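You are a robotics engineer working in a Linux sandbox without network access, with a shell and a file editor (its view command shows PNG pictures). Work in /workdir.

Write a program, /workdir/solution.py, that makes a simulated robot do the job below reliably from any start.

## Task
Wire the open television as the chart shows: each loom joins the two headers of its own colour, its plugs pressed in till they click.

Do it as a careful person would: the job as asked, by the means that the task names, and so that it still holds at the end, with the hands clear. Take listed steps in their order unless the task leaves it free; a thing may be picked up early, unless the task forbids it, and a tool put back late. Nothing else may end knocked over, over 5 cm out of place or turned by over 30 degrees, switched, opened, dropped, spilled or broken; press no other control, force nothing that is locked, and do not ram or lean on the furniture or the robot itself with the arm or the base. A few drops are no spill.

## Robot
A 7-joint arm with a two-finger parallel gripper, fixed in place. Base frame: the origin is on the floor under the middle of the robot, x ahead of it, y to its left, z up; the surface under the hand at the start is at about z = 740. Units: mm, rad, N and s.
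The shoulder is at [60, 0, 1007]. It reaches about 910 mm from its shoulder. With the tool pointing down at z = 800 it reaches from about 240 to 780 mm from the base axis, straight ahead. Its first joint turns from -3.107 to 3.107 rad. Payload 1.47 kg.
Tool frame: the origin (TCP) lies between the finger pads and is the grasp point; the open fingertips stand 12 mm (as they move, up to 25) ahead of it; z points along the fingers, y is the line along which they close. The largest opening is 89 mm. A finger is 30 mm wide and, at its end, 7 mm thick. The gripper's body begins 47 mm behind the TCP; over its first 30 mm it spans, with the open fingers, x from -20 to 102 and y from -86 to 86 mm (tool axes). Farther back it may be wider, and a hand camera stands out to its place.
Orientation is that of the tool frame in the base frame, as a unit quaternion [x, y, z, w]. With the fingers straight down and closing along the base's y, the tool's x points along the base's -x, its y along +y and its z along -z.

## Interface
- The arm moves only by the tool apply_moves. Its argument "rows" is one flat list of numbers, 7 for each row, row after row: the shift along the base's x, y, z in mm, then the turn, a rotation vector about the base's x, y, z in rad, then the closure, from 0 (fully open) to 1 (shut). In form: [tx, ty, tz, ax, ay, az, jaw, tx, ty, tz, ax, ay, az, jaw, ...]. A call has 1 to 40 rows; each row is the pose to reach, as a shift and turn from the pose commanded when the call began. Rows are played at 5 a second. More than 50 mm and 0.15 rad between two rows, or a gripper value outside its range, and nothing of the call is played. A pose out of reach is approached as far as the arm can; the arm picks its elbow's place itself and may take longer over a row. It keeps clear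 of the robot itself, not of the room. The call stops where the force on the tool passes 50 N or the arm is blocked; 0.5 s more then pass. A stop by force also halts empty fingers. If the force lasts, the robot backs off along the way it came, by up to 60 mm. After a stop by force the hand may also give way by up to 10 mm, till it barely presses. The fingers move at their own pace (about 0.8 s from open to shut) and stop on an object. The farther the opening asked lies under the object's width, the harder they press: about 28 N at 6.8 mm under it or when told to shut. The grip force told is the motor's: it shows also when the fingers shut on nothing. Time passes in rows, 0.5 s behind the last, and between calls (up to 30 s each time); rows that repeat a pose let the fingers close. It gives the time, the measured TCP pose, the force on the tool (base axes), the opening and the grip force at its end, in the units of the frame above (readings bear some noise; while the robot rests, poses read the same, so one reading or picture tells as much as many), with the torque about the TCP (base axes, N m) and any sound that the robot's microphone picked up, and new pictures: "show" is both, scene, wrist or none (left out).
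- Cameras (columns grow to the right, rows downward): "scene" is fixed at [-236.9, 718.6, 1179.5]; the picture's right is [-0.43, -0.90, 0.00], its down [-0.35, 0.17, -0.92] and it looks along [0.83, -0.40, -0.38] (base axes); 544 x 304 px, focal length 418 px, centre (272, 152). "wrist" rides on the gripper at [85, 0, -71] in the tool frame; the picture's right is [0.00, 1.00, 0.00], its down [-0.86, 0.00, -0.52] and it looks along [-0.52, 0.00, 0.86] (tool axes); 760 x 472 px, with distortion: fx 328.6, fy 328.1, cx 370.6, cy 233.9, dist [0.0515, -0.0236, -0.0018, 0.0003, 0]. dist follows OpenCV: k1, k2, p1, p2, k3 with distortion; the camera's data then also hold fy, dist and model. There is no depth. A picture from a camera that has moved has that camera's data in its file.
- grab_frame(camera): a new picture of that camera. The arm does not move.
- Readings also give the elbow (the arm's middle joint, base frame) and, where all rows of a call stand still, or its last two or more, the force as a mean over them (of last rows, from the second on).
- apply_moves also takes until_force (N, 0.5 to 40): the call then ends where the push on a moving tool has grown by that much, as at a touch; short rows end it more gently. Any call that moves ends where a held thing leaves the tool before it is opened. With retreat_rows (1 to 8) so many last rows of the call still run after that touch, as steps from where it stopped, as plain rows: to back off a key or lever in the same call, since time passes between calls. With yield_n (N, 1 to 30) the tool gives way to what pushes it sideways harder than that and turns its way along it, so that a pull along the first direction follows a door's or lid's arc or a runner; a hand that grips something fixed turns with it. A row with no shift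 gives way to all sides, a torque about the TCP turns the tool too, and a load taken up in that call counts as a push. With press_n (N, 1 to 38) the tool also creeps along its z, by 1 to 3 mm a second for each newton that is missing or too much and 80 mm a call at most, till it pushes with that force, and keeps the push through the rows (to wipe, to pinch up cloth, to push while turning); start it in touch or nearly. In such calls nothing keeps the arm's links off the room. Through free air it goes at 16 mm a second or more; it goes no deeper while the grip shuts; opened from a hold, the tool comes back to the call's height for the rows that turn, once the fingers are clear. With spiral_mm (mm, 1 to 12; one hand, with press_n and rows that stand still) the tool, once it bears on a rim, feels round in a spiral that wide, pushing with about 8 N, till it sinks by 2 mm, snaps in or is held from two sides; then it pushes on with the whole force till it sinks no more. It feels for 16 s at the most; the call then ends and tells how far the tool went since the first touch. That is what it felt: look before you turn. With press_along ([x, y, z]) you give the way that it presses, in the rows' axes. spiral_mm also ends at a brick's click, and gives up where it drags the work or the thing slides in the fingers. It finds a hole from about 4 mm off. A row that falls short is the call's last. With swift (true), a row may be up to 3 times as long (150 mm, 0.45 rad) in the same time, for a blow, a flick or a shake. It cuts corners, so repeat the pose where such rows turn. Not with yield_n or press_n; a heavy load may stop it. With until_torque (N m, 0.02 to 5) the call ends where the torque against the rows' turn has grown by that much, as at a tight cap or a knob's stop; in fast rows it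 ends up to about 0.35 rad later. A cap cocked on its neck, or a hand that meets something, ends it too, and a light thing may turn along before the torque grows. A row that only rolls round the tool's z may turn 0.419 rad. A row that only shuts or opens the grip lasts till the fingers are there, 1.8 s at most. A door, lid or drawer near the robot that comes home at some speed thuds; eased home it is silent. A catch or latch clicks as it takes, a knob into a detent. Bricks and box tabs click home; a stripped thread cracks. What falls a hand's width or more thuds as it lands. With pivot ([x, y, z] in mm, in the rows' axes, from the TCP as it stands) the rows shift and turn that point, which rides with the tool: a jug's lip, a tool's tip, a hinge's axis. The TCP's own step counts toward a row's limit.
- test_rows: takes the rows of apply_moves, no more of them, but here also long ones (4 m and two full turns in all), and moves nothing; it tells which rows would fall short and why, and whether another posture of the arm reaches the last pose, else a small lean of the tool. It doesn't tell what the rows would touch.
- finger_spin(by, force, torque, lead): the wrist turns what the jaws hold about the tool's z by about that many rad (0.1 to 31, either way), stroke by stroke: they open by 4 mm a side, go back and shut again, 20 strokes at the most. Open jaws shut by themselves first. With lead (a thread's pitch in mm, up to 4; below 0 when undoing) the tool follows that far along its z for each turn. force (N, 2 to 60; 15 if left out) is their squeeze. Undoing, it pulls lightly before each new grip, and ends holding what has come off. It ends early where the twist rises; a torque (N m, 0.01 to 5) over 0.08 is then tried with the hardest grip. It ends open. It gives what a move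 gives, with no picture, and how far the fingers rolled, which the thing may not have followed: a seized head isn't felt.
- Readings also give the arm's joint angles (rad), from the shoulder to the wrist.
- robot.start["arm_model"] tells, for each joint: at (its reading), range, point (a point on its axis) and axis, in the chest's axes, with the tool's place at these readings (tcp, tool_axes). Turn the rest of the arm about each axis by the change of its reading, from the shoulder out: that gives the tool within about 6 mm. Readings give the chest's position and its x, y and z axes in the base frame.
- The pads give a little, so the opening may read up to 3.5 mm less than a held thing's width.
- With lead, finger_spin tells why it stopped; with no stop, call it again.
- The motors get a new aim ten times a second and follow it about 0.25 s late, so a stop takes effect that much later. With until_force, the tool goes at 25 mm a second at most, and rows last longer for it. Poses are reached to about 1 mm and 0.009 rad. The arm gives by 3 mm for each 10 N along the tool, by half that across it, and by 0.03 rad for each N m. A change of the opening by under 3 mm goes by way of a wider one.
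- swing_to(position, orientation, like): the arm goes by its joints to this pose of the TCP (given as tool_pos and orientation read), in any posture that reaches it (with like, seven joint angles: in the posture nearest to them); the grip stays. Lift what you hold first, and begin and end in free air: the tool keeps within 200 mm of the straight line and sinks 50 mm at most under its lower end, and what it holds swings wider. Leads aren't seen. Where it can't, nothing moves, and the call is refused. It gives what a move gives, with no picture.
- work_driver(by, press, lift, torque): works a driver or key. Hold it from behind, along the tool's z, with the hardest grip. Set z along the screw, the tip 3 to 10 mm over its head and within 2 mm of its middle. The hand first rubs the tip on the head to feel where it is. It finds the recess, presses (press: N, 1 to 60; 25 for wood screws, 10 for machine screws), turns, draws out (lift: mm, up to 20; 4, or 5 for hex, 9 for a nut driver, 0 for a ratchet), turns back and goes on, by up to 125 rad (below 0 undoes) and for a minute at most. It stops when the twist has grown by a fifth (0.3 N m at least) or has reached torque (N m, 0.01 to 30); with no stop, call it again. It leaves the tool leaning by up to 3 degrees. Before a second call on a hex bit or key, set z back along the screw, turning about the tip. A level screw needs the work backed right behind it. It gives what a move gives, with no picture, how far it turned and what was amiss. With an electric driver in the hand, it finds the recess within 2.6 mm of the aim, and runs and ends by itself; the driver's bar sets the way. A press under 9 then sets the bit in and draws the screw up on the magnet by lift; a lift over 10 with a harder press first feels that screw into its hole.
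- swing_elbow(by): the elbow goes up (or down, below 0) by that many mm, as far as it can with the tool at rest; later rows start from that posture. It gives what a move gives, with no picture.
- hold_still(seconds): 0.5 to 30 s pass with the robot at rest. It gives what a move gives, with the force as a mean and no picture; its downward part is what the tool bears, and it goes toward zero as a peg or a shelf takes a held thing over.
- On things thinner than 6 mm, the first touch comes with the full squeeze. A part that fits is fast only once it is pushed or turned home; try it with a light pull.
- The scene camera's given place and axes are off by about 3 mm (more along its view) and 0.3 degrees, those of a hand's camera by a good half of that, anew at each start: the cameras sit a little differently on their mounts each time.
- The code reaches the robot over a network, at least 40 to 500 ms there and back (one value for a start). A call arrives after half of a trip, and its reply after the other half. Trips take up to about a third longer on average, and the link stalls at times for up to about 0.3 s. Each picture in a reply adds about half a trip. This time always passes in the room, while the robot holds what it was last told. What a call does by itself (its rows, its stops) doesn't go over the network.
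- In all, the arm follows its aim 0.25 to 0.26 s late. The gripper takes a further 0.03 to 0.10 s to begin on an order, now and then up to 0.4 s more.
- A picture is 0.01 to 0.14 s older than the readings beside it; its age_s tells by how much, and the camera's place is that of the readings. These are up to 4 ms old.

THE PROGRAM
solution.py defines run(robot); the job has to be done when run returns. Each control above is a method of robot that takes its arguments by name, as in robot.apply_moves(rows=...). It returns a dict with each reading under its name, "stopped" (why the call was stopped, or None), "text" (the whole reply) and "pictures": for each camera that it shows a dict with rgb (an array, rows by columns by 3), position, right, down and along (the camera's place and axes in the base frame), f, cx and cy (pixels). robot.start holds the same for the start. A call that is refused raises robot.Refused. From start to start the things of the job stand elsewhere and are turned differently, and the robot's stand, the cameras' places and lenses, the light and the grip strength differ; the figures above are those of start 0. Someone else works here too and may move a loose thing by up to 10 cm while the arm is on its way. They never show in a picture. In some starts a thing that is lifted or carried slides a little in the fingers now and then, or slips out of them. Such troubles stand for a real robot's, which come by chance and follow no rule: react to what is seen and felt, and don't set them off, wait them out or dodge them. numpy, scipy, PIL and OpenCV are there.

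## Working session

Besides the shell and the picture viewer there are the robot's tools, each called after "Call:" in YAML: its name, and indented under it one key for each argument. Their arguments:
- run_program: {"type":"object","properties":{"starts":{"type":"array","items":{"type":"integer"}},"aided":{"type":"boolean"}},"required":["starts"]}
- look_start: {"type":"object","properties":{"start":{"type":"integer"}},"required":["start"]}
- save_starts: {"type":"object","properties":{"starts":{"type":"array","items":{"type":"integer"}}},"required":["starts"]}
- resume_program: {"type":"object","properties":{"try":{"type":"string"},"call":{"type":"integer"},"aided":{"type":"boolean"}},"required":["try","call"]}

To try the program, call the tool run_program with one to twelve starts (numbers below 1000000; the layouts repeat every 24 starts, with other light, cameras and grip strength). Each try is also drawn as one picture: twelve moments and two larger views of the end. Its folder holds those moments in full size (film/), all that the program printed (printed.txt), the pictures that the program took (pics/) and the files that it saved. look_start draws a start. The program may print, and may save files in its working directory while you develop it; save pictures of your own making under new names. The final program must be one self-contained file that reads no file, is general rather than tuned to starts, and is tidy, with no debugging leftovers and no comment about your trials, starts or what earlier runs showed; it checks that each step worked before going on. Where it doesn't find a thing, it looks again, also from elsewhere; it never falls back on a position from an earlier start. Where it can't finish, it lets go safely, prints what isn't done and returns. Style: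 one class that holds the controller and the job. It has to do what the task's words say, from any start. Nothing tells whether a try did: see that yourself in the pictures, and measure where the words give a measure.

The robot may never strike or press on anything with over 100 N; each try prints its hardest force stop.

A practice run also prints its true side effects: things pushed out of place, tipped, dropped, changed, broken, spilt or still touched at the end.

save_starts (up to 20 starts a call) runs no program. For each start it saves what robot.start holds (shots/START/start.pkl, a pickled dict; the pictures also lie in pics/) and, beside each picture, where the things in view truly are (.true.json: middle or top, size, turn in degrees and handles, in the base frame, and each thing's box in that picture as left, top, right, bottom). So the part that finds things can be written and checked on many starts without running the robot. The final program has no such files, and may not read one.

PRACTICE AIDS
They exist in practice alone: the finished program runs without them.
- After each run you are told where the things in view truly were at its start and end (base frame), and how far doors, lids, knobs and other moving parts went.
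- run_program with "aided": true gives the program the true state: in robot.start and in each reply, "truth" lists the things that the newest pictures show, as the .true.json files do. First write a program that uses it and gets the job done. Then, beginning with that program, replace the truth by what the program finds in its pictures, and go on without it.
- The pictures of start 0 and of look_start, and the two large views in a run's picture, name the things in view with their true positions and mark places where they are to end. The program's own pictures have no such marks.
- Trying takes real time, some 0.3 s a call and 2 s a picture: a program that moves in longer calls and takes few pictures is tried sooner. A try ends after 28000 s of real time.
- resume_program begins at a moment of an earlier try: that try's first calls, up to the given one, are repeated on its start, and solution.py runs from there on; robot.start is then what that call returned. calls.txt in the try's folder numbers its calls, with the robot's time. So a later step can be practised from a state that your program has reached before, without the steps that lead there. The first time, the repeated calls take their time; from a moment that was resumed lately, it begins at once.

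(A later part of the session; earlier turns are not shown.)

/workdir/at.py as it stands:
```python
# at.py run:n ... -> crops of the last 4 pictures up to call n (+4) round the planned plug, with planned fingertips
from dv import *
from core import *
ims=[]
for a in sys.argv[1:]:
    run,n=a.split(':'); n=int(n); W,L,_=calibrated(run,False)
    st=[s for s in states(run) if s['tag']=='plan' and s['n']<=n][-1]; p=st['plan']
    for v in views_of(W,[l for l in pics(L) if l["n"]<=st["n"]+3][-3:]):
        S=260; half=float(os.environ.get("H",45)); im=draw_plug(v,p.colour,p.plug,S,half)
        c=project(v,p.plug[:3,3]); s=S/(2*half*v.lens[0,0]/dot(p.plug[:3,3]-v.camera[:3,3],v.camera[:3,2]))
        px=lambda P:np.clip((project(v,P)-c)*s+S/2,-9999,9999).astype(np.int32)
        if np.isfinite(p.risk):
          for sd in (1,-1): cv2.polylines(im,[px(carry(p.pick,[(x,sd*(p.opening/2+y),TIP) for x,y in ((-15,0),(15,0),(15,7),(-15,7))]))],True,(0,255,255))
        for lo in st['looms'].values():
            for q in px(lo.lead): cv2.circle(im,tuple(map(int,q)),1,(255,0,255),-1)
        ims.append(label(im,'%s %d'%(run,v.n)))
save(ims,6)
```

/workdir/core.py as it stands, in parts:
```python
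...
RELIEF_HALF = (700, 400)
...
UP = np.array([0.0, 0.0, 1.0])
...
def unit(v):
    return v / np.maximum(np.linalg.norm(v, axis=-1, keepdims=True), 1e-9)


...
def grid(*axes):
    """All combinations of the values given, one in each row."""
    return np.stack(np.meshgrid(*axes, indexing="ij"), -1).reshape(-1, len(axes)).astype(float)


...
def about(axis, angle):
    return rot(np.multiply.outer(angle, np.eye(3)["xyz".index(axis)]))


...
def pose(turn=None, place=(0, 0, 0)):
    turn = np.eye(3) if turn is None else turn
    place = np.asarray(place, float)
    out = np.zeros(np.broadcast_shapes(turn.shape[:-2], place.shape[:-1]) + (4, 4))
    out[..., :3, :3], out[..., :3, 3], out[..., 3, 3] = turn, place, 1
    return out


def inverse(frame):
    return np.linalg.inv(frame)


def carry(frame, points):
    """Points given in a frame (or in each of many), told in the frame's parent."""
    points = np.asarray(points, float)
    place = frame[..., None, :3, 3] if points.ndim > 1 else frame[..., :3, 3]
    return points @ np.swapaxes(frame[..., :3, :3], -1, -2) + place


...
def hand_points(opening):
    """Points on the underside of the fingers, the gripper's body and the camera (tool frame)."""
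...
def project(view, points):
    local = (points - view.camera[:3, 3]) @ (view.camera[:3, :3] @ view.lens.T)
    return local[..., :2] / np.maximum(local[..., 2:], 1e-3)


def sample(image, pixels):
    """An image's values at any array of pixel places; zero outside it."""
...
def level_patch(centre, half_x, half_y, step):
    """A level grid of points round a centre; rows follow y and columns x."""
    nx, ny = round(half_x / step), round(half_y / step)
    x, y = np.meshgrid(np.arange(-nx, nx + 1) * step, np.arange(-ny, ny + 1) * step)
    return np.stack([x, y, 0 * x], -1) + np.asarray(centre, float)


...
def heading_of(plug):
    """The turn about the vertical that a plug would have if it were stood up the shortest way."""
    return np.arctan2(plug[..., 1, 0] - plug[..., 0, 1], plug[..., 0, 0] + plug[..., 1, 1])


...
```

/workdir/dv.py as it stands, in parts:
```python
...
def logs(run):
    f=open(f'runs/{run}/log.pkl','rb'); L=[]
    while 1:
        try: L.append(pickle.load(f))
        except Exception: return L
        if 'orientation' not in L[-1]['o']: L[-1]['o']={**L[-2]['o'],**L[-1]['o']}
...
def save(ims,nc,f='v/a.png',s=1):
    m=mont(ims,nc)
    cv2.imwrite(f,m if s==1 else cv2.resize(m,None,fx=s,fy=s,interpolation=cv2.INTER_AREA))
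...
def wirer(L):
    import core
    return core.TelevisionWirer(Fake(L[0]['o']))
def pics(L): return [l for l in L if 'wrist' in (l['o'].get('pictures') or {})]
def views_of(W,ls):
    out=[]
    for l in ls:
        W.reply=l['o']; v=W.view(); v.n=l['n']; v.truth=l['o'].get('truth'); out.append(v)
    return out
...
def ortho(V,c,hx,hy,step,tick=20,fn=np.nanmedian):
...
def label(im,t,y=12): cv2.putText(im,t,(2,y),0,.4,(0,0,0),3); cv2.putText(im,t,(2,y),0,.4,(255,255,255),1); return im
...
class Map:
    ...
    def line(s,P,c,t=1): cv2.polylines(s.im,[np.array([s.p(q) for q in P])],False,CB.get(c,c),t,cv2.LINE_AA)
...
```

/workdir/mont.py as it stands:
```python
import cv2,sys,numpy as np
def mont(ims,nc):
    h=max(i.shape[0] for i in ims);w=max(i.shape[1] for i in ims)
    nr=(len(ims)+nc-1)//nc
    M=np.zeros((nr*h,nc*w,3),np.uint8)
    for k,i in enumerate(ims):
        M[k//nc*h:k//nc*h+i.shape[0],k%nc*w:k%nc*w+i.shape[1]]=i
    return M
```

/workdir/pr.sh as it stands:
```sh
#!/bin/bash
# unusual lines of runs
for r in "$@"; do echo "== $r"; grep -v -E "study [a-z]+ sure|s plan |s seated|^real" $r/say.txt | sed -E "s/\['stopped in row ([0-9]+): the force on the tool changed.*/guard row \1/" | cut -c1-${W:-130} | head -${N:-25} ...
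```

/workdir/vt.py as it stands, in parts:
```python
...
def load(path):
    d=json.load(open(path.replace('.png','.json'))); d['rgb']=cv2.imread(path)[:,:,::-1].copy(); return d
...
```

View /workdir/v/a.png

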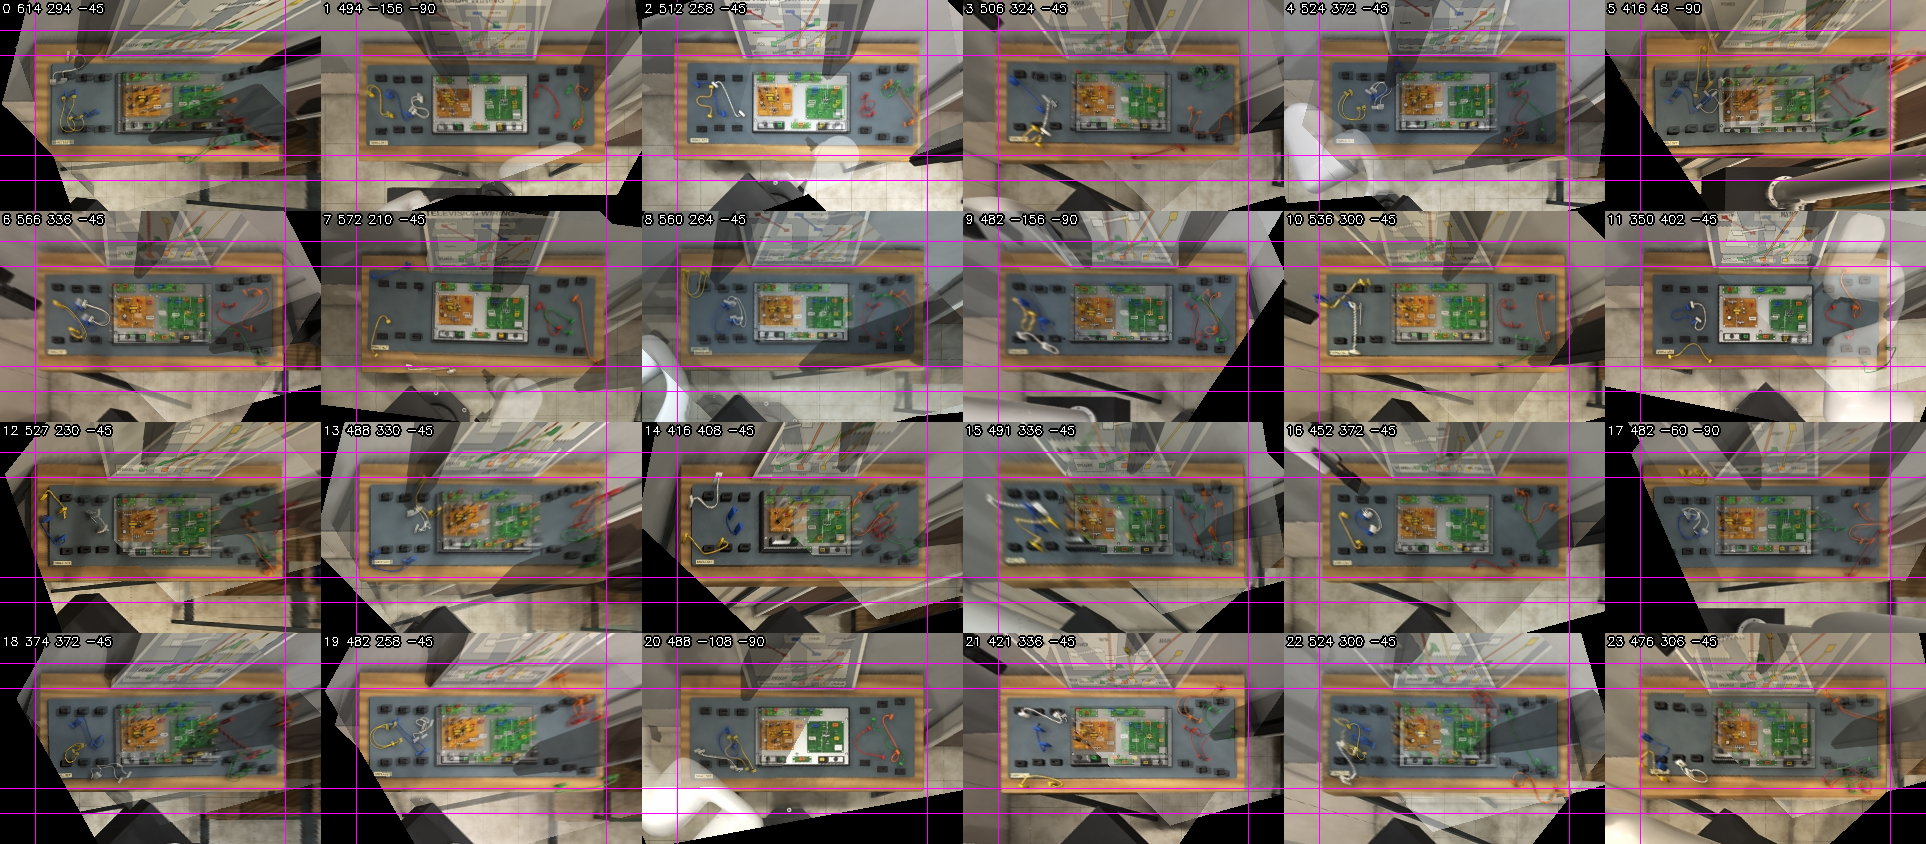

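```bash
cd /workdir && cat > /tmp/t2.py <<'E'
from dv import *
from core import *
ims=[]
for run in sorted(os.path.basename(r) for r in glob.glob('runs/01[56]_*')):
    f=open(f'runs/{run}/log.pkl','rb'); L=[pickle.load(f) for _ in range(12)]
    W=wirer(L); W.bench,W.mount=pickle.load(open(f'runs/{run}/cal.pkl','rb'))
    V=views_of(W,[l for l in pics(L)[1:] if 'orientation' in l['o']])
    im=ortho(V,(0,210,0),540,90,1.2,tick=0)
    for y in (160,200,240,280): cv2.line(im,(0,int((300-y)/1.2)),(900,int((300-y)/1.2)),(255,0,255))
    for x in (-200,200): cv2.line(im,(int((x+540)/1.2),100),(int((x+540)/1.2),150),(255,0,255))
    ims.append(label(im,'%s %.1f'%(run,np.degrees(heading_of(W.bench)))))
save(ims,2)
for run in ('016_start31','016_start28'):
  L=logs(run); B=pickle.load(open(f'runs/{run}/cal.pkl','rb'))[0]
  for l in L:
    o=l['o']
    if 'passed its limit' in str(o.get('stopped')):
        T=inverse(B)@pose(Rotation.from_quat(o['orientation']).as_matrix(),o['tool_pos']); H=hand_points(o['opening']); P=carry(T,H); i=P[:,1].argmax(); print(run,l['n'],l['who'][-5:-2],H[i],P[i].round())
E
python /tmp/t2.py
```

```text
016_start31 160 ['look', 'travel', 'play'] [-20.    89.45 -47.  ] [-362.  239.  166.]
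016_start31 162 ['look', 'travel', 'play'] [ 20.    89.45 -47.  ] [-388.  241.  169.]
016_start31 164 ['look', 'travel', 'play'] [ 20.    89.45 -47.  ] [-351.  247.  174.]
016_start31 167 ['look', 'travel', 'play'] [116.  25. -80.] [-392.  242.  210.]
016_start31 169 ['look', 'travel', 'play'] [116. -25. -80.] [-371.  245.  207.]
016_start31 174 ['take', 'travel', 'play'] [116.  25. -80.] [-329.  246.  198.]
016_start31 176 ['take', 'travel', 'play'] [-42.  70. -80.] [-275.  255.  190.]
016_start31 178 ['take', 'travel', 'play'] [-42.  70. -80.] [-277.  254.  193.]
016_start31 183 ['look', 'travel', 'play'] [116.  25. -80.] [-342.  242.  196.]
016_start31 186 ['look', 'travel', 'play'] [116. -25. -80.] [-349.  241.  194.]
016_start28 351 ['h', 'press_home', 'play'] [102. -25. -52.] [-49. 154. 154.]
```

View /workdir/v/a.png

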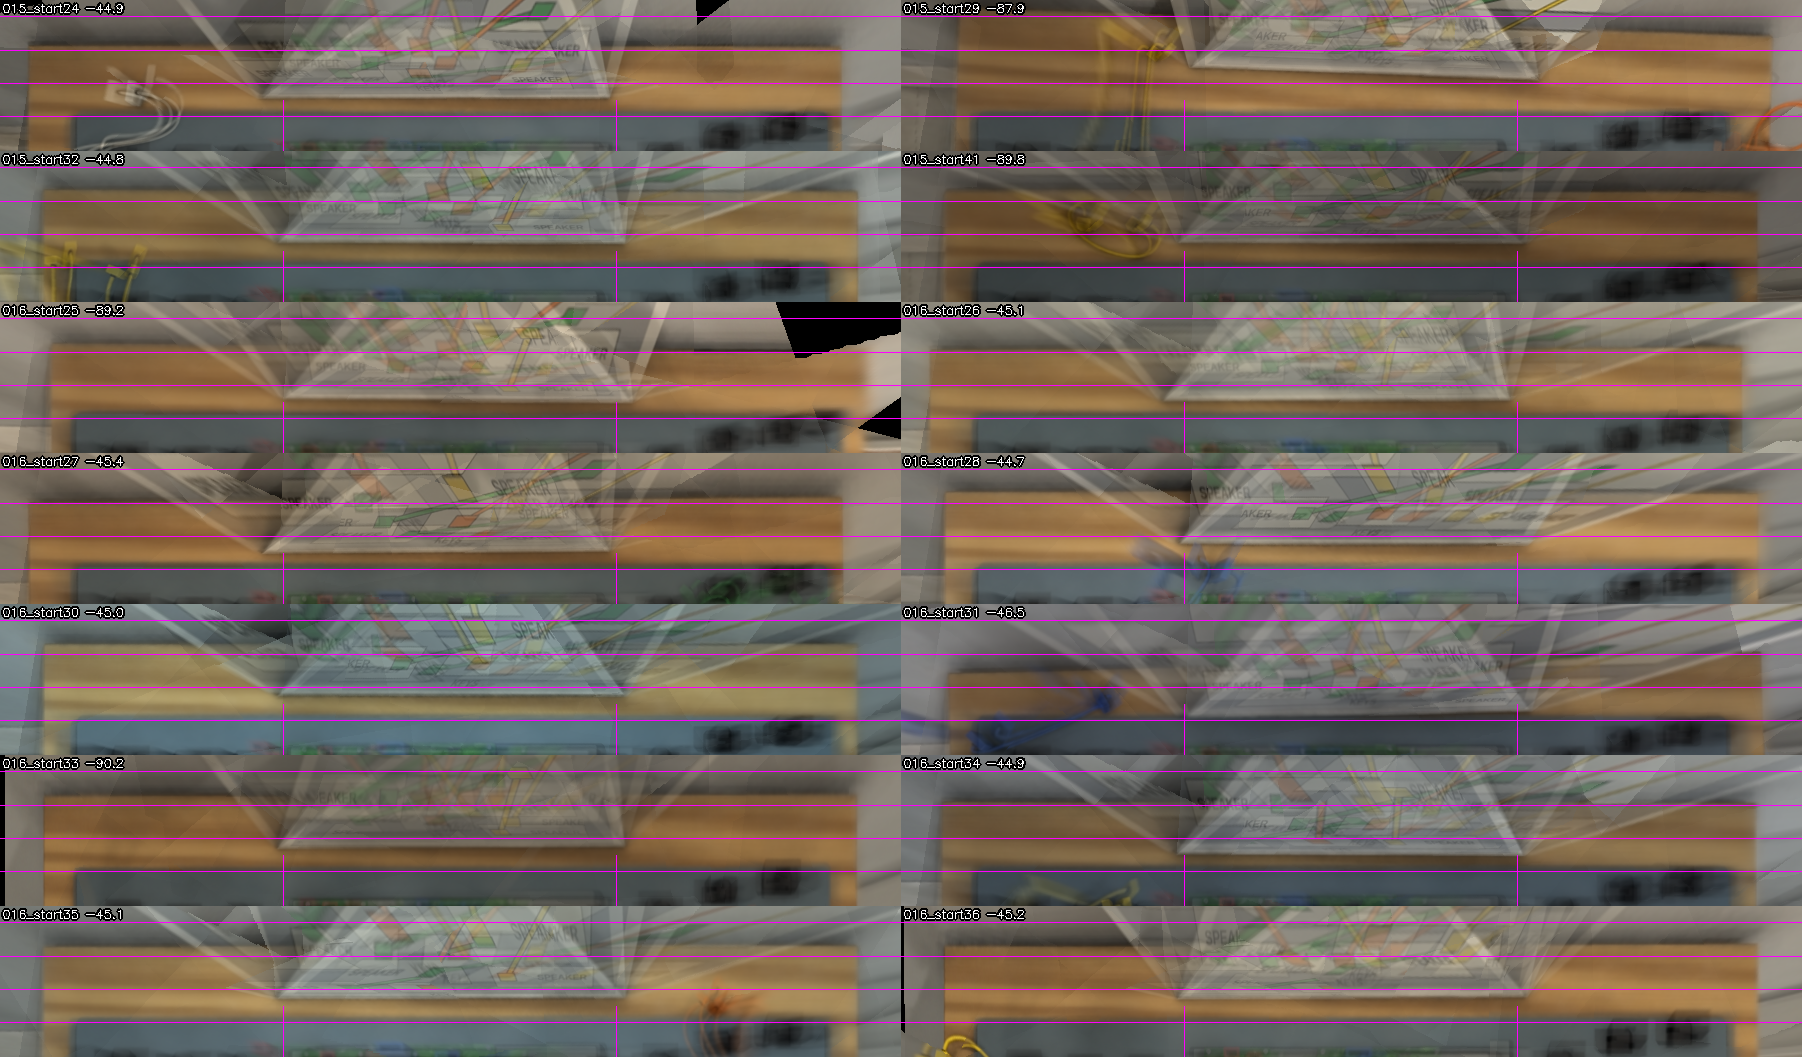

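```bash
cd /workdir && cat > /tmp/t3.py <<'E'
from dv import *
from core import *
def find_table(views,HX=488,HY=238,FOOT=176):
    cells = level_patch((0, 0, 0), *RELIEF_HALF, 1)[::2,::2]
    corners=np.array([(-HX,-HY),(HX,-HY),(HX,HY),(207,HY),(207,FOOT),(-207,FOOT),(-207,HY),(-HX,HY),(-HX,-HY)],float)
    corners=np.c_[corners,np.zeros(9)]
    pts=np.vstack([np.linspace(a,b,2+int(np.linalg.norm(b-a)/40))[1:-1] for a,b in zip(corners,corners[1:])])
    nrm=np.vstack([np.tile(unit(np.cross(UP,b-a)),(int(np.linalg.norm(b-a)/40),1)) for a,b in zip(corners,corners[1:])])
    x=np.zeros(3)
    for span,band in ((40,8),(8,3),(2,2)):
        T=x+grid(*[np.linspace(-span,span,11)]*3); F=pose(about('z',T[:,2]/800),T*(1,1,0)); sc=0
        for v in views:
            w=np.dstack([cv2.blur(np.log((v.rgb[...,0]+10)/(v.rgb[...,2]+10)),(band,band)),v.seen])
            a,b=(sample(w,project(v,carry(F,pts+s*band/2*nrm))) for s in (1,-1))
            sc=sc+(np.clip(a[...,0]-b[...,0],-.1,.8)*(a[...,1]*b[...,1]>.99)).mean(1)
        x=T[sc.argmax()]
    return x,sc.max()
for run in sorted(os.path.basename(r) for r in glob.glob('runs/01[56]_*')):
    f=open(f'runs/{run}/log.pkl','rb'); L=[pickle.load(f) for _ in range(11)]
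    W=wirer(L); W.bench,W.mount=pickle.load(open(f'runs/{run}/cal.pkl','rb'))
    V=views_of(W,[l for l in pics(L)[1:] if 'orientation' in l['o']])
    if run[-2:] in('24','27','33'):
        print('HY',[(h,round(float(find_table(V,HY=h,FOOT=h-62)[1]),2)) for h in range(230,246,2)])
        print('HX',[(h,round(float(find_table(V,HX=h)[1]),2)) for h in range(484,494,2)])
        x=find_table(V)[0]; F=pose(about('z',x[2]/800),x*(1,1,0)); R=[]
        for y0,sl in grid(np.arange(155,190,1.5),np.arange(0.16,0.4,0.015)):
            g=grid(np.arange(-190,190,3.),(0,),np.arange(15,200,3.)); g[:,1]=y0+g[:,2]*sl; g=carry(F,g)
            A=np.array([np.where(sample(v.seen,project(v,g))>.99,(lambda c:np.log((c[:,0]+10)/(c[:,1]+10)))(sample(v.rgb,project(v,g))),np.nan) for v in V]); ok=(~np.isnan(A)).sum(0)>1
            R.append((np.nanstd(A[:,ok],0).mean(),y0,sl))
        print('chart',np.array(sorted(R)[:3]).round(3).tolist())
    print(run,*find_table(V[:4]),*find_table(V))
E
python /tmp/t3.py
```

```text
HY [(230, 0.35), (232, 0.47), (234, 0.5), (236, 0.38), (238, 0.35), (240, 0.34), (242, 0.34), (244, 0.34)]
HX [(484, 0.31), (486, 0.3), (488, 0.35), (490, 0.34), (492, 0.3)]
chart [[0.01, 165.5, 0.22], [0.011, 164.0, 0.235], [0.011, 167.0, 0.205]]
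015_start24 [-17.6  16.8   3.6] 0.15934831 [-18.4  16.4   0. ] 0.34762016
015_start29 [  8.8  45.6 -25.2] 0.1287807 [  9.2  45.6 -28.4] 0.39676216
015_start32 [-1.2 24.4  3.6] 0.15861541 [ 0.  23.6 -3.2] 0.3896767
015_start41 [-2.4 23.6  3.6] 0.16514815 [-1.2 24.   0. ] 0.37058747
016_start25 [ 6.8 16.8 -2.8] 0.12755127 [ 7.2 16.8 -5.6] 0.27559993
016_start26 [-16.   16.8   8.4] 0.13505664 [-18.   15.6   4.4] 0.41536158
HY [(230, 0.36), (232, 0.49), (234, 0.52), (236, 0.41), (238, 0.38), (240, 0.39), (242, 0.39), (244, 0.38)]
HX [(484, 0.35), (486, 0.36), (488, 0.38), (490, 0.38), (492, 0.33)]
chart [[0.014, 165.5, 0.205], [0.014, 167.0, 0.19], [0.015, 165.5, 0.22]]
016_start27 [-14.   15.2  10. ] 0.1610981 [-16.4  15.2   7.6] 0.376992
016_start28 [-1.6 23.6  2. ] 0.16099581 [ 0.  24.8 -2.4] 0.30031228
016_start30 [ 1.2 24.   2. ] 0.1669955 [-0.8 24.   1.6] 0.38349003
016_start31 [ 4.8  2.  25.6] 0.093235925 [ 9.6  1.6 20.4] 0.2604134
HY [(230, 0.5), (232, 0.66), (234, 0.64), (236, 0.52), (238, 0.5), (240, 0.49), (242, 0.38), (244, 0.48)]
HX [(484, 0.42), (486, 0.45), (488, 0.5), (490, 0.43), (492, 0.42)]
chart [[0.011, 162.5, 0.235], [0.012, 161.0, 0.25], [0.012, 164.0, 0.22]]
016_start33 [ 0.4 24.4  2.8] 0.16221091 [ 0.  24.4  2. ] 0.49515072
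016_start34 [ 9.2 14.8  2. ] 0.13529226 [-3.6 15.6 -1.2] 0.3969483
016_start35 [-0.4 23.6  3.2] 0.11632797 [-1.2 24.   2.4] 0.31965438
016_start36 [-2.  24.4  2.4] 0.11661688 [-0.8 24.4  3.2] 0.3742027
```

```bash
cd /workdir && cat st.py; grep -E "blue|plan|REST|seated|FAIL" runs/016_start31/say.txt | sed -n '/ 190 /,$p' | cut -c1-175 | sed 's/stopped in row.*//' | awk 'NR<5 || NR>18' | head -70; python st.py 016_start31:190 016_start31:209 016_start31:223 016_start31:259 016_start31:295 016_start31:324
```

```text
# st.py run:n[:half] ... -> the last 4 pictures of the study that ended at call n, with that loom drawn
from dv import *
from core import *
ims=[]
for a in sys.argv[1:]:
    run,n,*h=a.split(':'); n=int(n); W,L,_=calibrated(run,False)
    st=[s for s in states(run) if s['tag']=='study' and s['n']<=n][-1]; c=st['colour']; lo=st['looms'].get(c)
    for v in views_of(W,[l for l in pics(L) if l['n']<=st['n']][-4:]):
        im=bgr(v.rgb); s=1; M=None
        if lo:
            P=project(v,np.vstack([lo.lead]+[p[:3,3] for p in lo.ends])); P=np.clip(P,0,(760,472)); ce=(P.min(0)+P.max(0))/2; s=380/(np.ptp(P,axis=0).max()+(float(h[0]) if h else 70))
            M=np.array([[s,0,190-s*ce[0]],[0,s,190-s*ce[1]]]); im=cv2.warpAffine(im,M,(380,380),flags=cv2.INTER_CUBIC)
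            px=lambda P:np.clip(project(v,P)*s+M[:,2],-9999,9999).astype(np.int32)
            for q,su in zip(px(lo.lead),lo.support): cv2.circle(im,tuple(map(int,q)),1,(255,0,255) if su>.25 else (0,0,0),-1)
            for p in lo.plugs: cv2.polylines(im,[cv2.convexHull(px(carry(p,plug_corners(c))))],True,(255,0,255))
        else: im=cv2.resize(im,(380,236)); im=cv2.copyMakeBorder(im,0,144,0,0,0)
        ims.append(label(im,'%s %d'%(run,v.n)))
save(ims,4)
 190  540s study+ blue sure 1.70 (-297 179 10 y-60 t10) (-428 130 17 y137 t1)
 190  540s plan (-428 130 17 y137 t1) -> (52 38 37 y0 t0) cost 10.4 risk 2.1 pitch 0 shift 0 depth 1.0 open 7 lean 1 q7 -2.1>-0.4 land (-41 -71 30 y146 t0) 0.8 pull 0.15
 202  575s seated [ 0.2  1.3 -1.1]
 209  594s study+ blue sure 1.64 (-45 -67 30 y149 t80)
 284  805s REST (-260 0 18 y180 t0)
 295  833s study+ blue sure 1.70 (-297 -62 18 y-105 t89) (-237 47 16 y25 t3)
 295  833s plan (-237 47 16 y25 t3) -> (52 38 37 y0 t0) cost 9.0 risk 4.0 pitch 0 shift 0 depth 3.0 open 7 lean 3 q7 -0.4>-0.4 land (-22 -79 30 y-66 t0) 1.8 pull 0.35
 307  869s seated [0.1 0.7 0.6]
 319  905s search blue sure 1.70 (-22 -79 30 y-66 t0) | white UNSURE 1.19 (147 -49 34 y24 t73)
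 324  921s study+ blue sure 1.51 (-15 -55 31 y-101 t91)
 324  921s SHIFT blue (-15 -55 31 y-101 t91) risk 7.4 at 40 lean 17
 329  932s REST (-59 -39 60 y-90 t35)
 330  935s TRANSFER FAILED 2.7 
 336  948s study blue sure 1.51 (-21 -50 32 y-107 t95)
 336  948s SHIFT blue (-21 -50 32 y-107 t95) risk 7.9 at 45 lean 15
 342  960s REST (10 -77 47 y-32 t40)
 343  962s TRANSFER FAILED 2.7 
 350  977s study blue sure 1.54 (-17 -43 34 y-99 t112)
 350  977s SHIFT blue (-17 -43 34 y-99 t112) risk 8.6 at 36 lean 14
 355  987s REST (-14 -80 40 y-33 t59)
 369 1028s study blue sure 1.42 (-52 6 36 y42 t9) (-24 -81 36 y-14 t92)
 369 1028s plan (-52 6 36 y42 t9) -> (-12 92 37 y0 t0) cost 13.7 risk 5.8 pitch 15 shift -9 depth 3.0 open 7 lean 9 q7 2.3>2.9 land (-25 -5 30 y-7 t0) 0.9 pull 0.15
 375 1039s TAKE FAILED 20.2
 380 1050s study blue sure 1.43 (-48 6 44 y33 t44) (-38 -85 38 y-24 t65)
 380 1050s plan (-48 6 44 y33 t44) -> (-12 92 37 y0 t0) cost 14.5 risk 9.1 pitch 7 shift -3 depth 3.0 open 9 lean 37 q7 -0.4>-0.3 land (-21 1 30 y-30 t0) 0.7 pull 0.15
 386 1062s TAKE FAILED 29.2
 393 1076s study blue sure 1.49 (-49 4 46 y30 t58) (-38 -85 36 y-29 t57)
 393 1076s plan (-49 4 46 y30 t58) -> (52 38 37 y0 t0) cost 17.7 risk 12.1 pitch 0 shift -3 depth 3.0 open 9 lean 49 q7 0.6>-0.4 land (12 -50 30 y-65 t0) 0.7 pull 0.15
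 398 1088s TAKE FAILED 33.3
 404 1102s study blue sure 1.51 (-49 4 46 y30 t58) (-38 -85 37 y-28 t57)
 404 1102s plan (-49 4 46 y30 t58) -> (-12 92 37 y0 t0) cost 20.5 risk 15.2 pitch 7 shift -0 depth 3.0 open 9 lean 50 q7 0.7>-0.3 land (-17 4 30 y-36 t0) 0.6 pull 0.15
 409 1114s TAKE FAILED 33.2
 415 1127s study blue sure 1.49 (-49 4 46 y30 t58) (-38 -85 37 y-28 t57)
 415 1127s plan (-49 4 46 y30 t58) -> (-12 92 37 y0 t0) cost 22.2 risk 15.9 pitch 7 shift 6 depth 3.0 open 9 lean 49 q7 -2.7>2.9 land (-17 3 30 y-36 t0) 0.6 pull 0.15
 420 1139s TAKE FAILED 32.7
 445 1228s search blue sure 1.49 (-49 4 46 y30 t58) (-38 -85 37 y-28 t57) | white sure 0.70 (-190 47 31 y-89 t26) (-145 44 51 y163 t123)
 448 1240s search blue sure 1.49 (-49 4 46 y30 t58) (-38 -85 37 y-28 t57) | white sure 0.70 (-190 47 31 y-89 t26) (-145 44 51 y163 t123)
 465 1299s search blue sure 1.49 (-49 4 46 y30 t58) (-38 -85 37 y-28 t57) | white LOST
 468 1310s study blue sure 1.49 (-48 4 45 y30 t58) (-38 -85 37 y-27 t58)
 468 1310s SHIFT blue (-48 4 45 y30 t58) risk 8.1 at 75 lean 16
 473 1324s REST (-260 0 18 y0 t1)
 484 1357s study+ blue sure 1.46 (-308 4 20 y11 t17) (-322 -65 19 y177 t94)
 484 1357s plan (-308 4 20 y11 t17) -> (52 38 37 y0 t0) cost 8.6 risk 4.6 pitch 0 shift 0 depth 3.0 open 7 lean 17 q7 0.3>-0.4 land (14 -46 30 y67 t0) 0.5 pull 0.15
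 490 1370s TAKE FAILED 16.5
 495 1382s study blue sure 1.64 (-340 -69 20 y-39 t53) (-308 6 20 y9 t72)
 495 1382s SHIFT blue (-340 -69 20 y-39 t53) risk 7.0 at 45 lean 3
 500 1394s REST (-320 -50 49 y-45 t12)
 509 1419s study blue sure 1.61 (-313 -48 18 y-45 t61) (-315 53 19 y36 t67)
 509 1419s plan (-313 -48 18 y-45 t61) -> (52 38 37 y0 t0) cost 15.2 risk 5.7 pitch 45 shift -0 depth 1.0 open 9 lean 23 q7 0.5>-1.5 land (-58 88 30 y103 t0) 0.7 pull 0.15
 527 1480s PRESS FAILED [ 0.5  0.4 39.6]
 527 1480s REST (260 -50 18 y0 t5)
 537 1510s study blue sure 1.52 (262 -54 18 y7 t10) (195 35 29 y60 t52)
 537 1510s plan (262 -54 18 y7 t10) -> (-12 92 37 y180 t0) cost 6.3 risk 0.2 pitch 0 shift 0 depth 3.0 open 7 lean 10 q7 -0.9>2.9 land (31 -4 34 y-131 t0) 0.7 pull 0.15
 549 1545s seated [ 0.  -0.9 -0. ]
 554 1556s study blue sure 1.27 (36 1 38 y-127 t56)
 554 1556s SHIFT blue (36 1 38 y-127 t56) risk 8.1 at 49 lean 2
 559 1566s REST (7 -4 34 y-146 t17)
 560 1570s TRANSFER FAILED 2.7 
 568 1589s study+ blue sure 1.37 (10 13 33 y-151 t26)
 568 1589s plan (10 13 33 y-151 t26) -> (52 38 37 y180 t0) cost 10.0 risk 7.3 pitch 0 shift 0 depth 1.0 open 9 lean 17 q7 2.1>2.7 
 574 1602s TAKE FAILED 0.4
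 579 1613s study blue sure 1.49 (2 9 33 y-153 t34)
 579 1613s plan (2 9 33 y-153 t34) -> (52 38 37 y0 t0) cost 17.9 risk 11.5 pitch 0 shift 0 depth 3.0 open 11 lean 16 q7 2.2>-0.4 
 585 1625s TAKE FAILED 15.5
 596 1660s search blue sure 1.49 (2 9 33 y-153 t34) | white UNSURE 1.14 (146 -48 33 y-78 t108)
```

View /workdir/v/a.png

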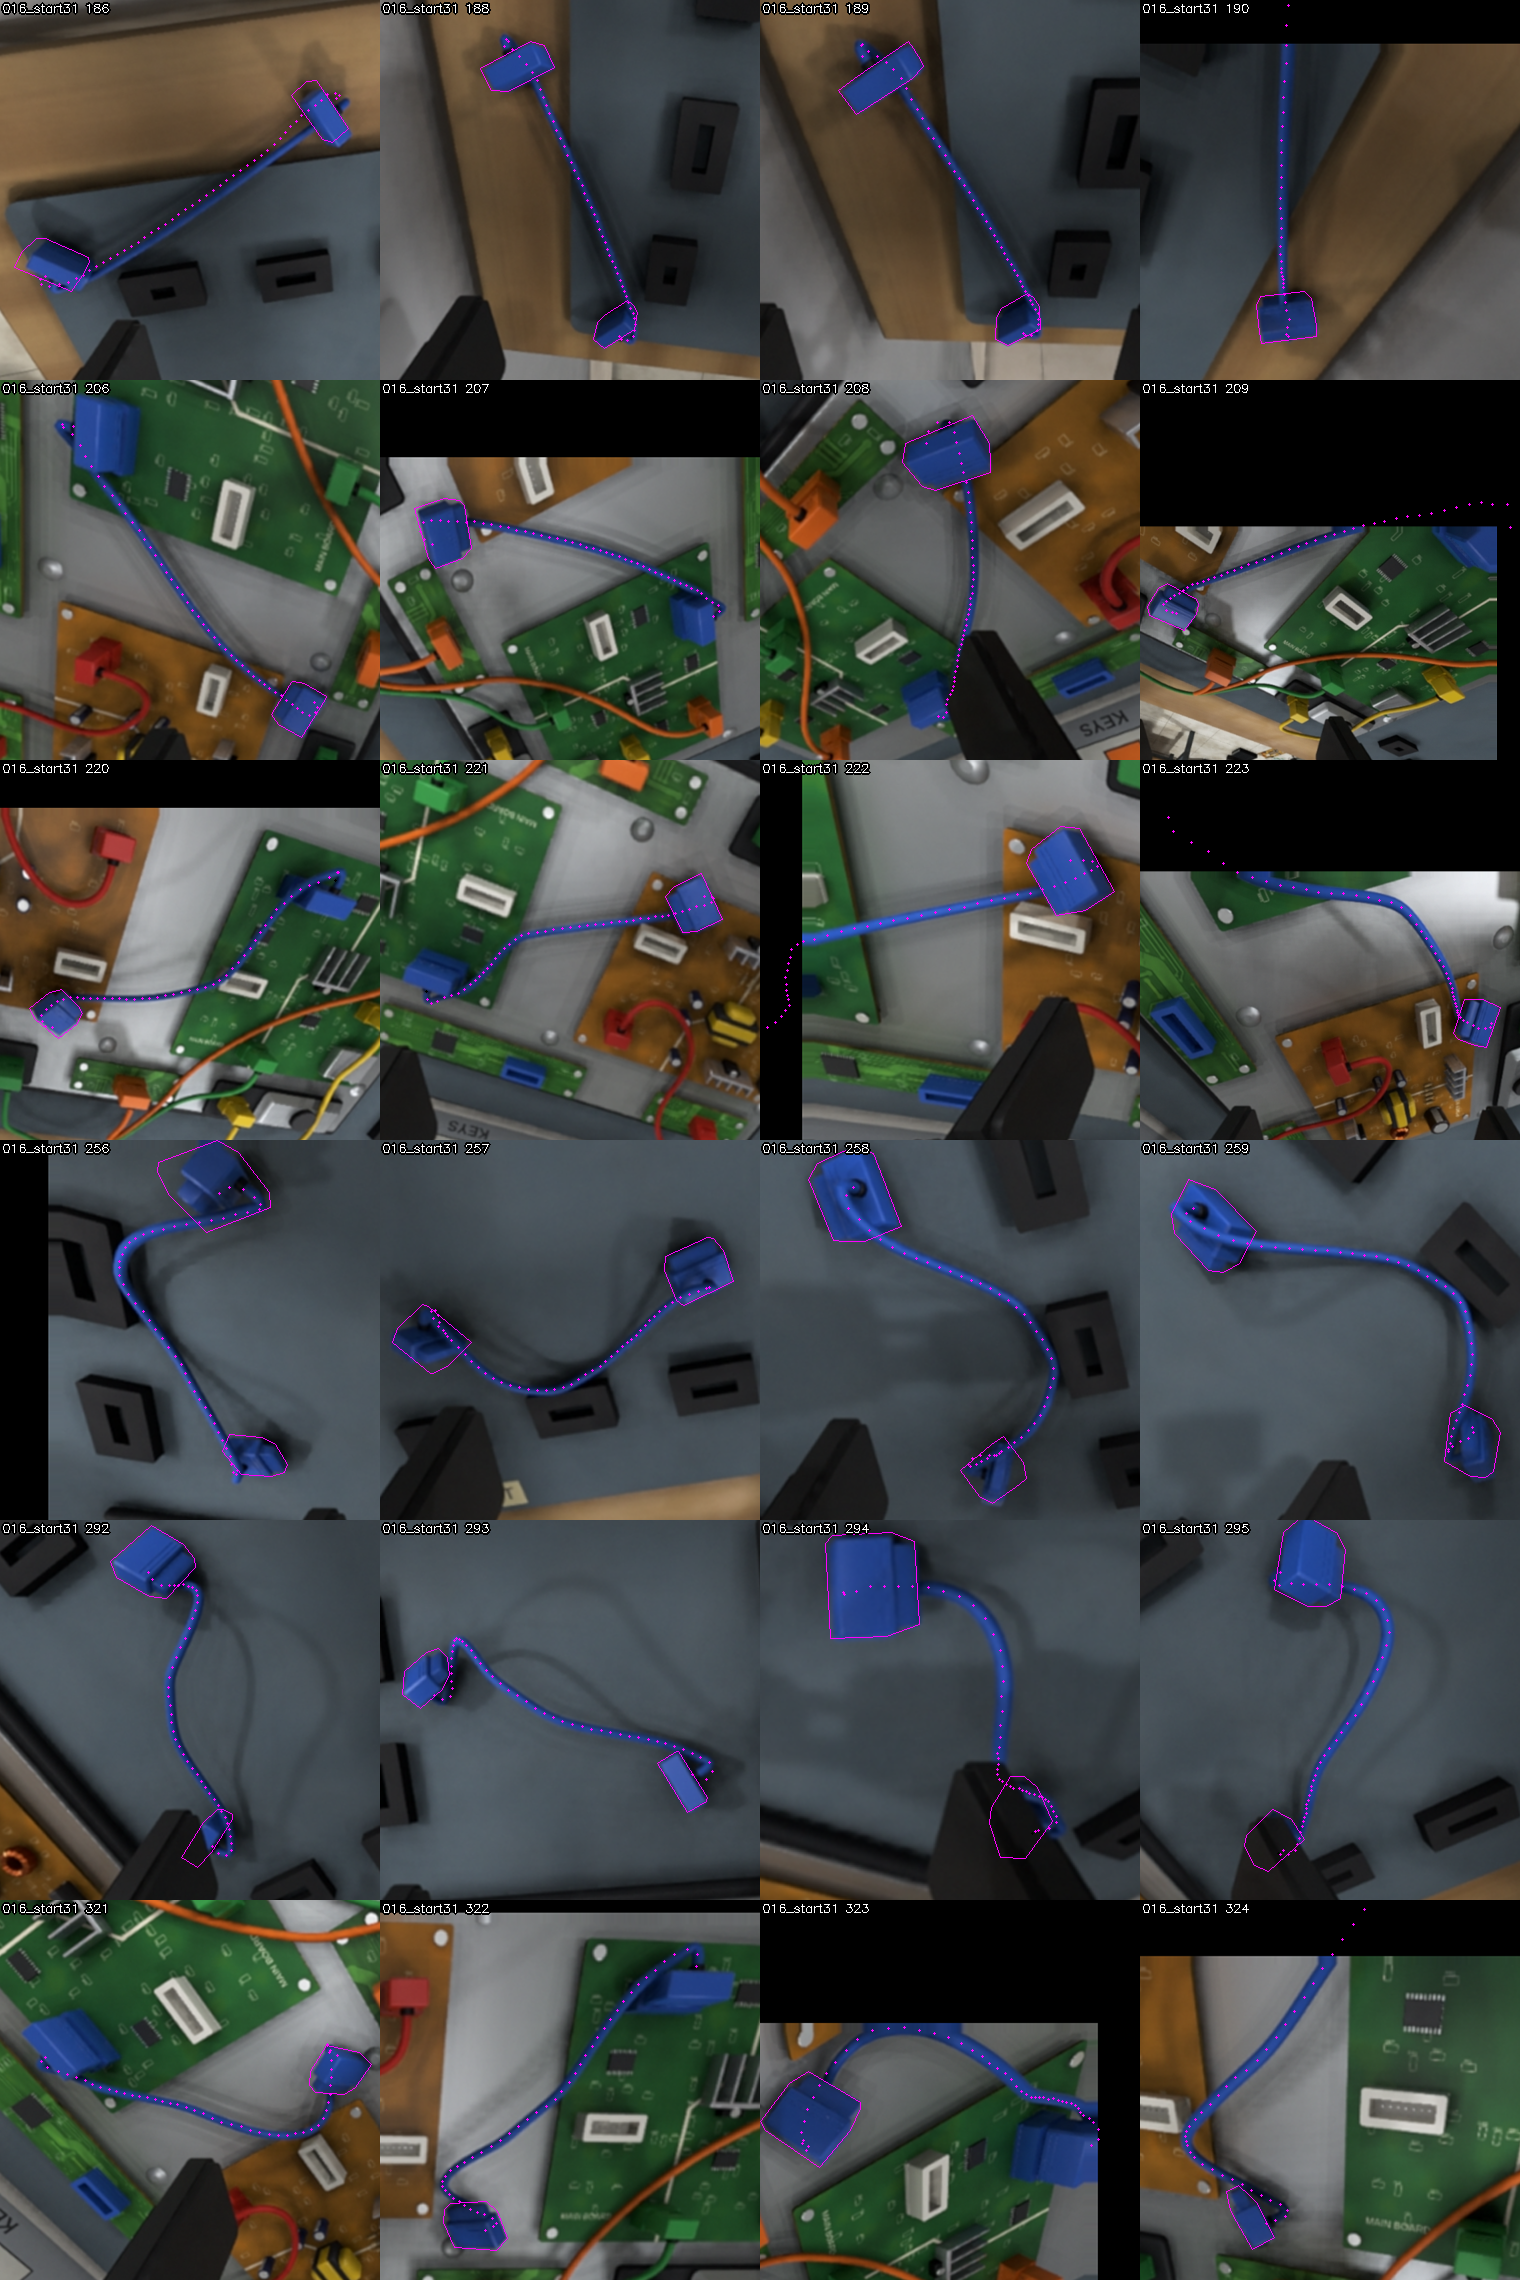

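```bash
cd /workdir
N=80 W=110 ./pr.sh runs/016_start{28,30,34,27,25,33,35,36} | grep -v -E "search yellow|seats|study\+ [a-z]+ sure" | sed 's/stopped in row.*//'
```

```text
== runs/016_start28
  !call 76 guard row 4
  76  212s TAKE FAILED 20.8
  83  225s SHIFT red (-163 -8 34 y13 t24) risk 1.9 at 30 lean 8
  88  234s REST (-157 -34 35 y28 t0)
 158  437s SWEEP 0 [-8. -8.]
  !call 212 guard row 5
 215  599s PRESS FAILED [-1.7 -7.5 33.1]
 222  615s SHIFT white (-7 45 33 y45 t157) risk 10.2 at 37 lean 7
 227  631s REST (-32 56 52 y-9 t112)
 236  655s SHIFT white (-35 68 36 y-63 t143) risk 7.3 at 36 lean 0
 241  670s REST (-60 72 36 y-23 t102)
  !call 243 guard row 9
 248  689s SHIFT white (-36 64 33 y-77 t94) risk 5.3 at 30 lean 2
 254  702s REST (-2 79 39 y-84 t53)
 265  730s SHIFT white (-21 91 38 y53 t83) risk 7.1 at 29 lean 2
 270  740s TAKE FAILED 0.0
  !call 284 guard row 6
 284  770s TAKE FAILED 31.7
 297  797s TAKE FAILED 11.5
 304  818s SHIFT blue (51 -35 34 y-160 t175) risk 8.1 at 59 lean 11
 310  835s REST (260 0 23 y180 t134)
 321  870s SHIFT blue (239 9 14 y-54 t92) risk 7.1 at 21 lean 51
 326  882s REST (-260 -50 20 y-45 t7)
 348  958s SWEEP 1 [12.  0.]
 352  977s PRESS FAILED [ 0.6 -0.4 39.5]
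 352  977s REST (-260 -50 18 y0 t0)
 417 1150s search white sure 1.49 (-56 67 27 y-41 t81)
 422 1162s SHIFT white (-57 67 27 y-43 t82) risk 4.6 at 14 lean 19
 427 1175s REST (-84 55 830 y-3 t24)
  !call 429 ['out of reach, approached as far as the arm can: row 11 (row ']
 436 1201s SHIFT white (-75 67 33 y-98 t86) risk 6.3 at 18 lean 21
 441 1212s TAKE FAILED 0.0
  !call 458 guard row 5
 461 1274s PRESS FAILED [ 0.7 -2.7 35.8]
 469 1293s SHIFT white (34 19 37 y-175 t91) risk 4.5 at 24 lean 3
 474 1305s REST (26 58 33 y-97 t49)
  !call 476 guard row 9
 494 1370s PRESS FAILED [-6.3 -0.7 33.3]
== runs/016_start30
  88  249s study green LOST
  94  268s search blue sure 1.73 (-306 24 17 y120 t1) (-281 -35 18 y-91 t1) | white sure 1.15 (-289 34 19 y-11
 114  330s SHIFT orange (-52 -86 30 y20 t93) risk 8.4 at 58 lean 18
 119  340s REST (-81 -72 35 y2 t37)
 209  582s SWEEP 0 [18.  0.]
 220  612s search green sure 1.32 (-23 1 30 y-115 t165) (57 -169 13 y-122 t178)
 225  628s SHIFT green (57 -170 11 y-118 t171) risk 6.9 at 44 lean 4
 230  641s REST (-320 50 18 y180 t127)
 240  676s SHIFT green (-272 49 19 y173 t168) risk 8.0 at 29 lean 15
 245  686s REST (-320 0 21 y0 t128)
  !call 249 guard row 8
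 256  720s SHIFT green (-323 15 19 y162 t155) risk 6.3 at 30 lean 15
 261  730s REST (-260 -50 17 y90 t110)
 273  764s SHIFT green (-251 -46 12 y82 t87) risk 5.1 at 28 lean 17
 279  776s REST (-320 -50 18 y90 t39)
== runs/016_start34
  49  153s SHIFT white (-320 -154 18 y2 t10) risk 1.5 at 25 lean 16
  54  165s REST (-380 -50 18 y-45 t0)
 130  386s SWEEP 1 [12.  0.]
 134  400s PRESS FAILED [ 0.7  0.3 39.1]
 134  400s REST (173 55 35 y26 t0)
  !call 148 ['
 148  436s TRANSFER FAILED 0.0 
  !call 184 guard row 6
  !call 200 guard row 6
 227  654s SHIFT green (-14 -168 12 y130 t141) risk 7.6 at 28 lean 3
 232  664s REST (-36 -154 18 y148 t102)
 239  682s SHIFT green (-33 -160 14 y150 t91) risk 4.3 at 29 lean 16
 244  692s REST (17 -141 19 y166 t36)
 251  712s SHIFT green (21 -143 17 y158 t60) risk 3.1 at 29 lean 2
 256  721s REST (57 -150 19 y148 t20)
  !call 268 guard row 7
 298  838s SHIFT orange (234 -63 18 y-121 t91) risk 6.7 at 24 lean 24
 303  848s REST (308 -1 20 y-41 t35)
== runs/016_start27
  34  120s SHIFT red (-213 79 13 y-115 t71) risk 4.1 at 18 lean 23
  39  133s REST (-241 82 27 y-113 t13)
  !call 201 ['
 201  587s TRANSFER FAILED 0.2 
 214  622s TAKE FAILED 27.2
 219  633s SHIFT blue (198 10 18 y-115 t12) risk 4.0 at 30 lean 12
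 224  644s REST (196 48 25 y-96 t0)
  !call 225 guard row 10
 225  649s TRANSFER FAILED 2.4 
  !call 226 guard row 13
  !call 260 guard row 6
== runs/016_start25
  !call 217 guard row 5
 217  647s TAKE FAILED 20.7
 222  658s SHIFT green (84 -124 18 y-178 t15) risk 6.5 at 39 lean 2
 227  670s REST (104 -140 18 y-159 t0)
== runs/016_start33
== runs/016_start35
== runs/016_start36
 140  410s SHIFT blue (67 -29 37 y119 t19) risk 10.7 at 49 lean 1
 145  421s REST (99 -22 36 y144 t0)
 158  452s TAKE FAILED 25.7
  !call 175 guard row 6
```

```bash
cd /workdir && H=40 python at.py 016_start26:176 016_start26:214 016_start28:76 016_start28:215 016_start28:284 016_start28:297 016_start28:352 016_start28:461 016_start28:494 016_start34:134 016_start25:217 016_start36:158 016_start27:214 016_start34:49; for a in 26:176 26:214 28:76 28:215 28:284 28:297 28:352 28:461 28:494 34:134 25:217 36:158 27:214; do awk -v n=${a#*:} '$3=="plan" && $1<n {l=$0} END{print l}' runs/016_start${a%:*}/say.txt | sed 's/land.*//'; done
```

```text
 171  488s plan (187 -50 28 y12 t33) -> (130 40 37 y0 t0) cost 3.7 risk 1.5 pitch -7 shift 0 depth 3.0 open 7 lean 29 q7 -1.1>-0.4 
 196  555s plan (188 -49 28 y11 t30) -> (130 40 37 y0 t0) cost 6.9 risk 4.6 pitch 0 shift 3 depth 3.0 open 7 lean 30 q7 -1.2>-0.5 
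  70  203s plan (-163 -8 35 y9 t25) -> (-140 92 37 y0 t0) cost 3.8 risk 2.8 pitch 15 shift -6 depth 3.0 open 7 lean 39 q7 0.3>0.1 
 203  554s plan (-138 31 49 y-70 t15) -> (40 -12 37 y0 t0) cost 2.8 risk 0.4 pitch 7 shift -0 depth 3.0 open 7 lean 12 q7 1.3>-0.2 
 279  761s plan (-31 87 33 y-99 t102) -> (40 -12 37 y180 t0) cost 26.9 risk 9.9 pitch -45 shift -6 depth 1.0 open 7 lean 57 q7 2.1>2.0 
 291  785s plan (-33 86 33 y-93 t87) -> (40 -12 37 y0 t0) cost 22.4 risk 9.5 pitch -38 shift -6 depth 1.0 open 7 lean 49 q7 -2.0>2.8 
 335  911s plan (-305 42 16 y8 t34) -> (-12 92 37 y0 t0) cost 3.8 risk 0.2 pitch 30 shift -3 depth 3.0 open 7 lean 4 q7 0.2>-0.2 
 448 1229s plan (-69 68 35 y70 t19) -> (40 -12 37 y180 t0) cost 10.2 risk 1.9 pitch -22 shift -3 depth 3.0 open 7 lean 10 q7 -1.1>2.8 
 483 1330s plan (17 62 32 y-54 t64) -> (40 -12 37 y180 t0) cost 12.7 risk 7.2 pitch -45 shift -0 depth 3.0 open 11 lean 20 q7 0.8>2.1 
 118  350s plan (171 53 32 y23 t29) -> (-12 92 37 y0 t0) cost 13.0 risk 0.3 pitch 30 shift -0 depth 3.0 open 7 lean 10 q7 -0.9>-0.4 
 212  635s plan (83 -124 18 y-177 t20) -> (-78 -92 37 y180 t0) cost 7.6 risk 5.5 pitch -15 shift 9 depth 3.0 open 7 lean 13 q7 -0.4>-0.2 
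 152  438s plan (111 -30 37 y173 t50) -> (-12 92 37 y180 t0) cost 15.5 risk 10.7 pitch 0 shift 6 depth 1.0 open 11 lean 37 q7 2.8>2.9 
 208  608s plan (197 10 19 y-112 t14) -> (-12 92 37 y0 t0) cost 10.7 risk 5.9 pitch 7 shift -3 depth 3.0 open 9 lean 16 q7 1.4>-0.1 
```

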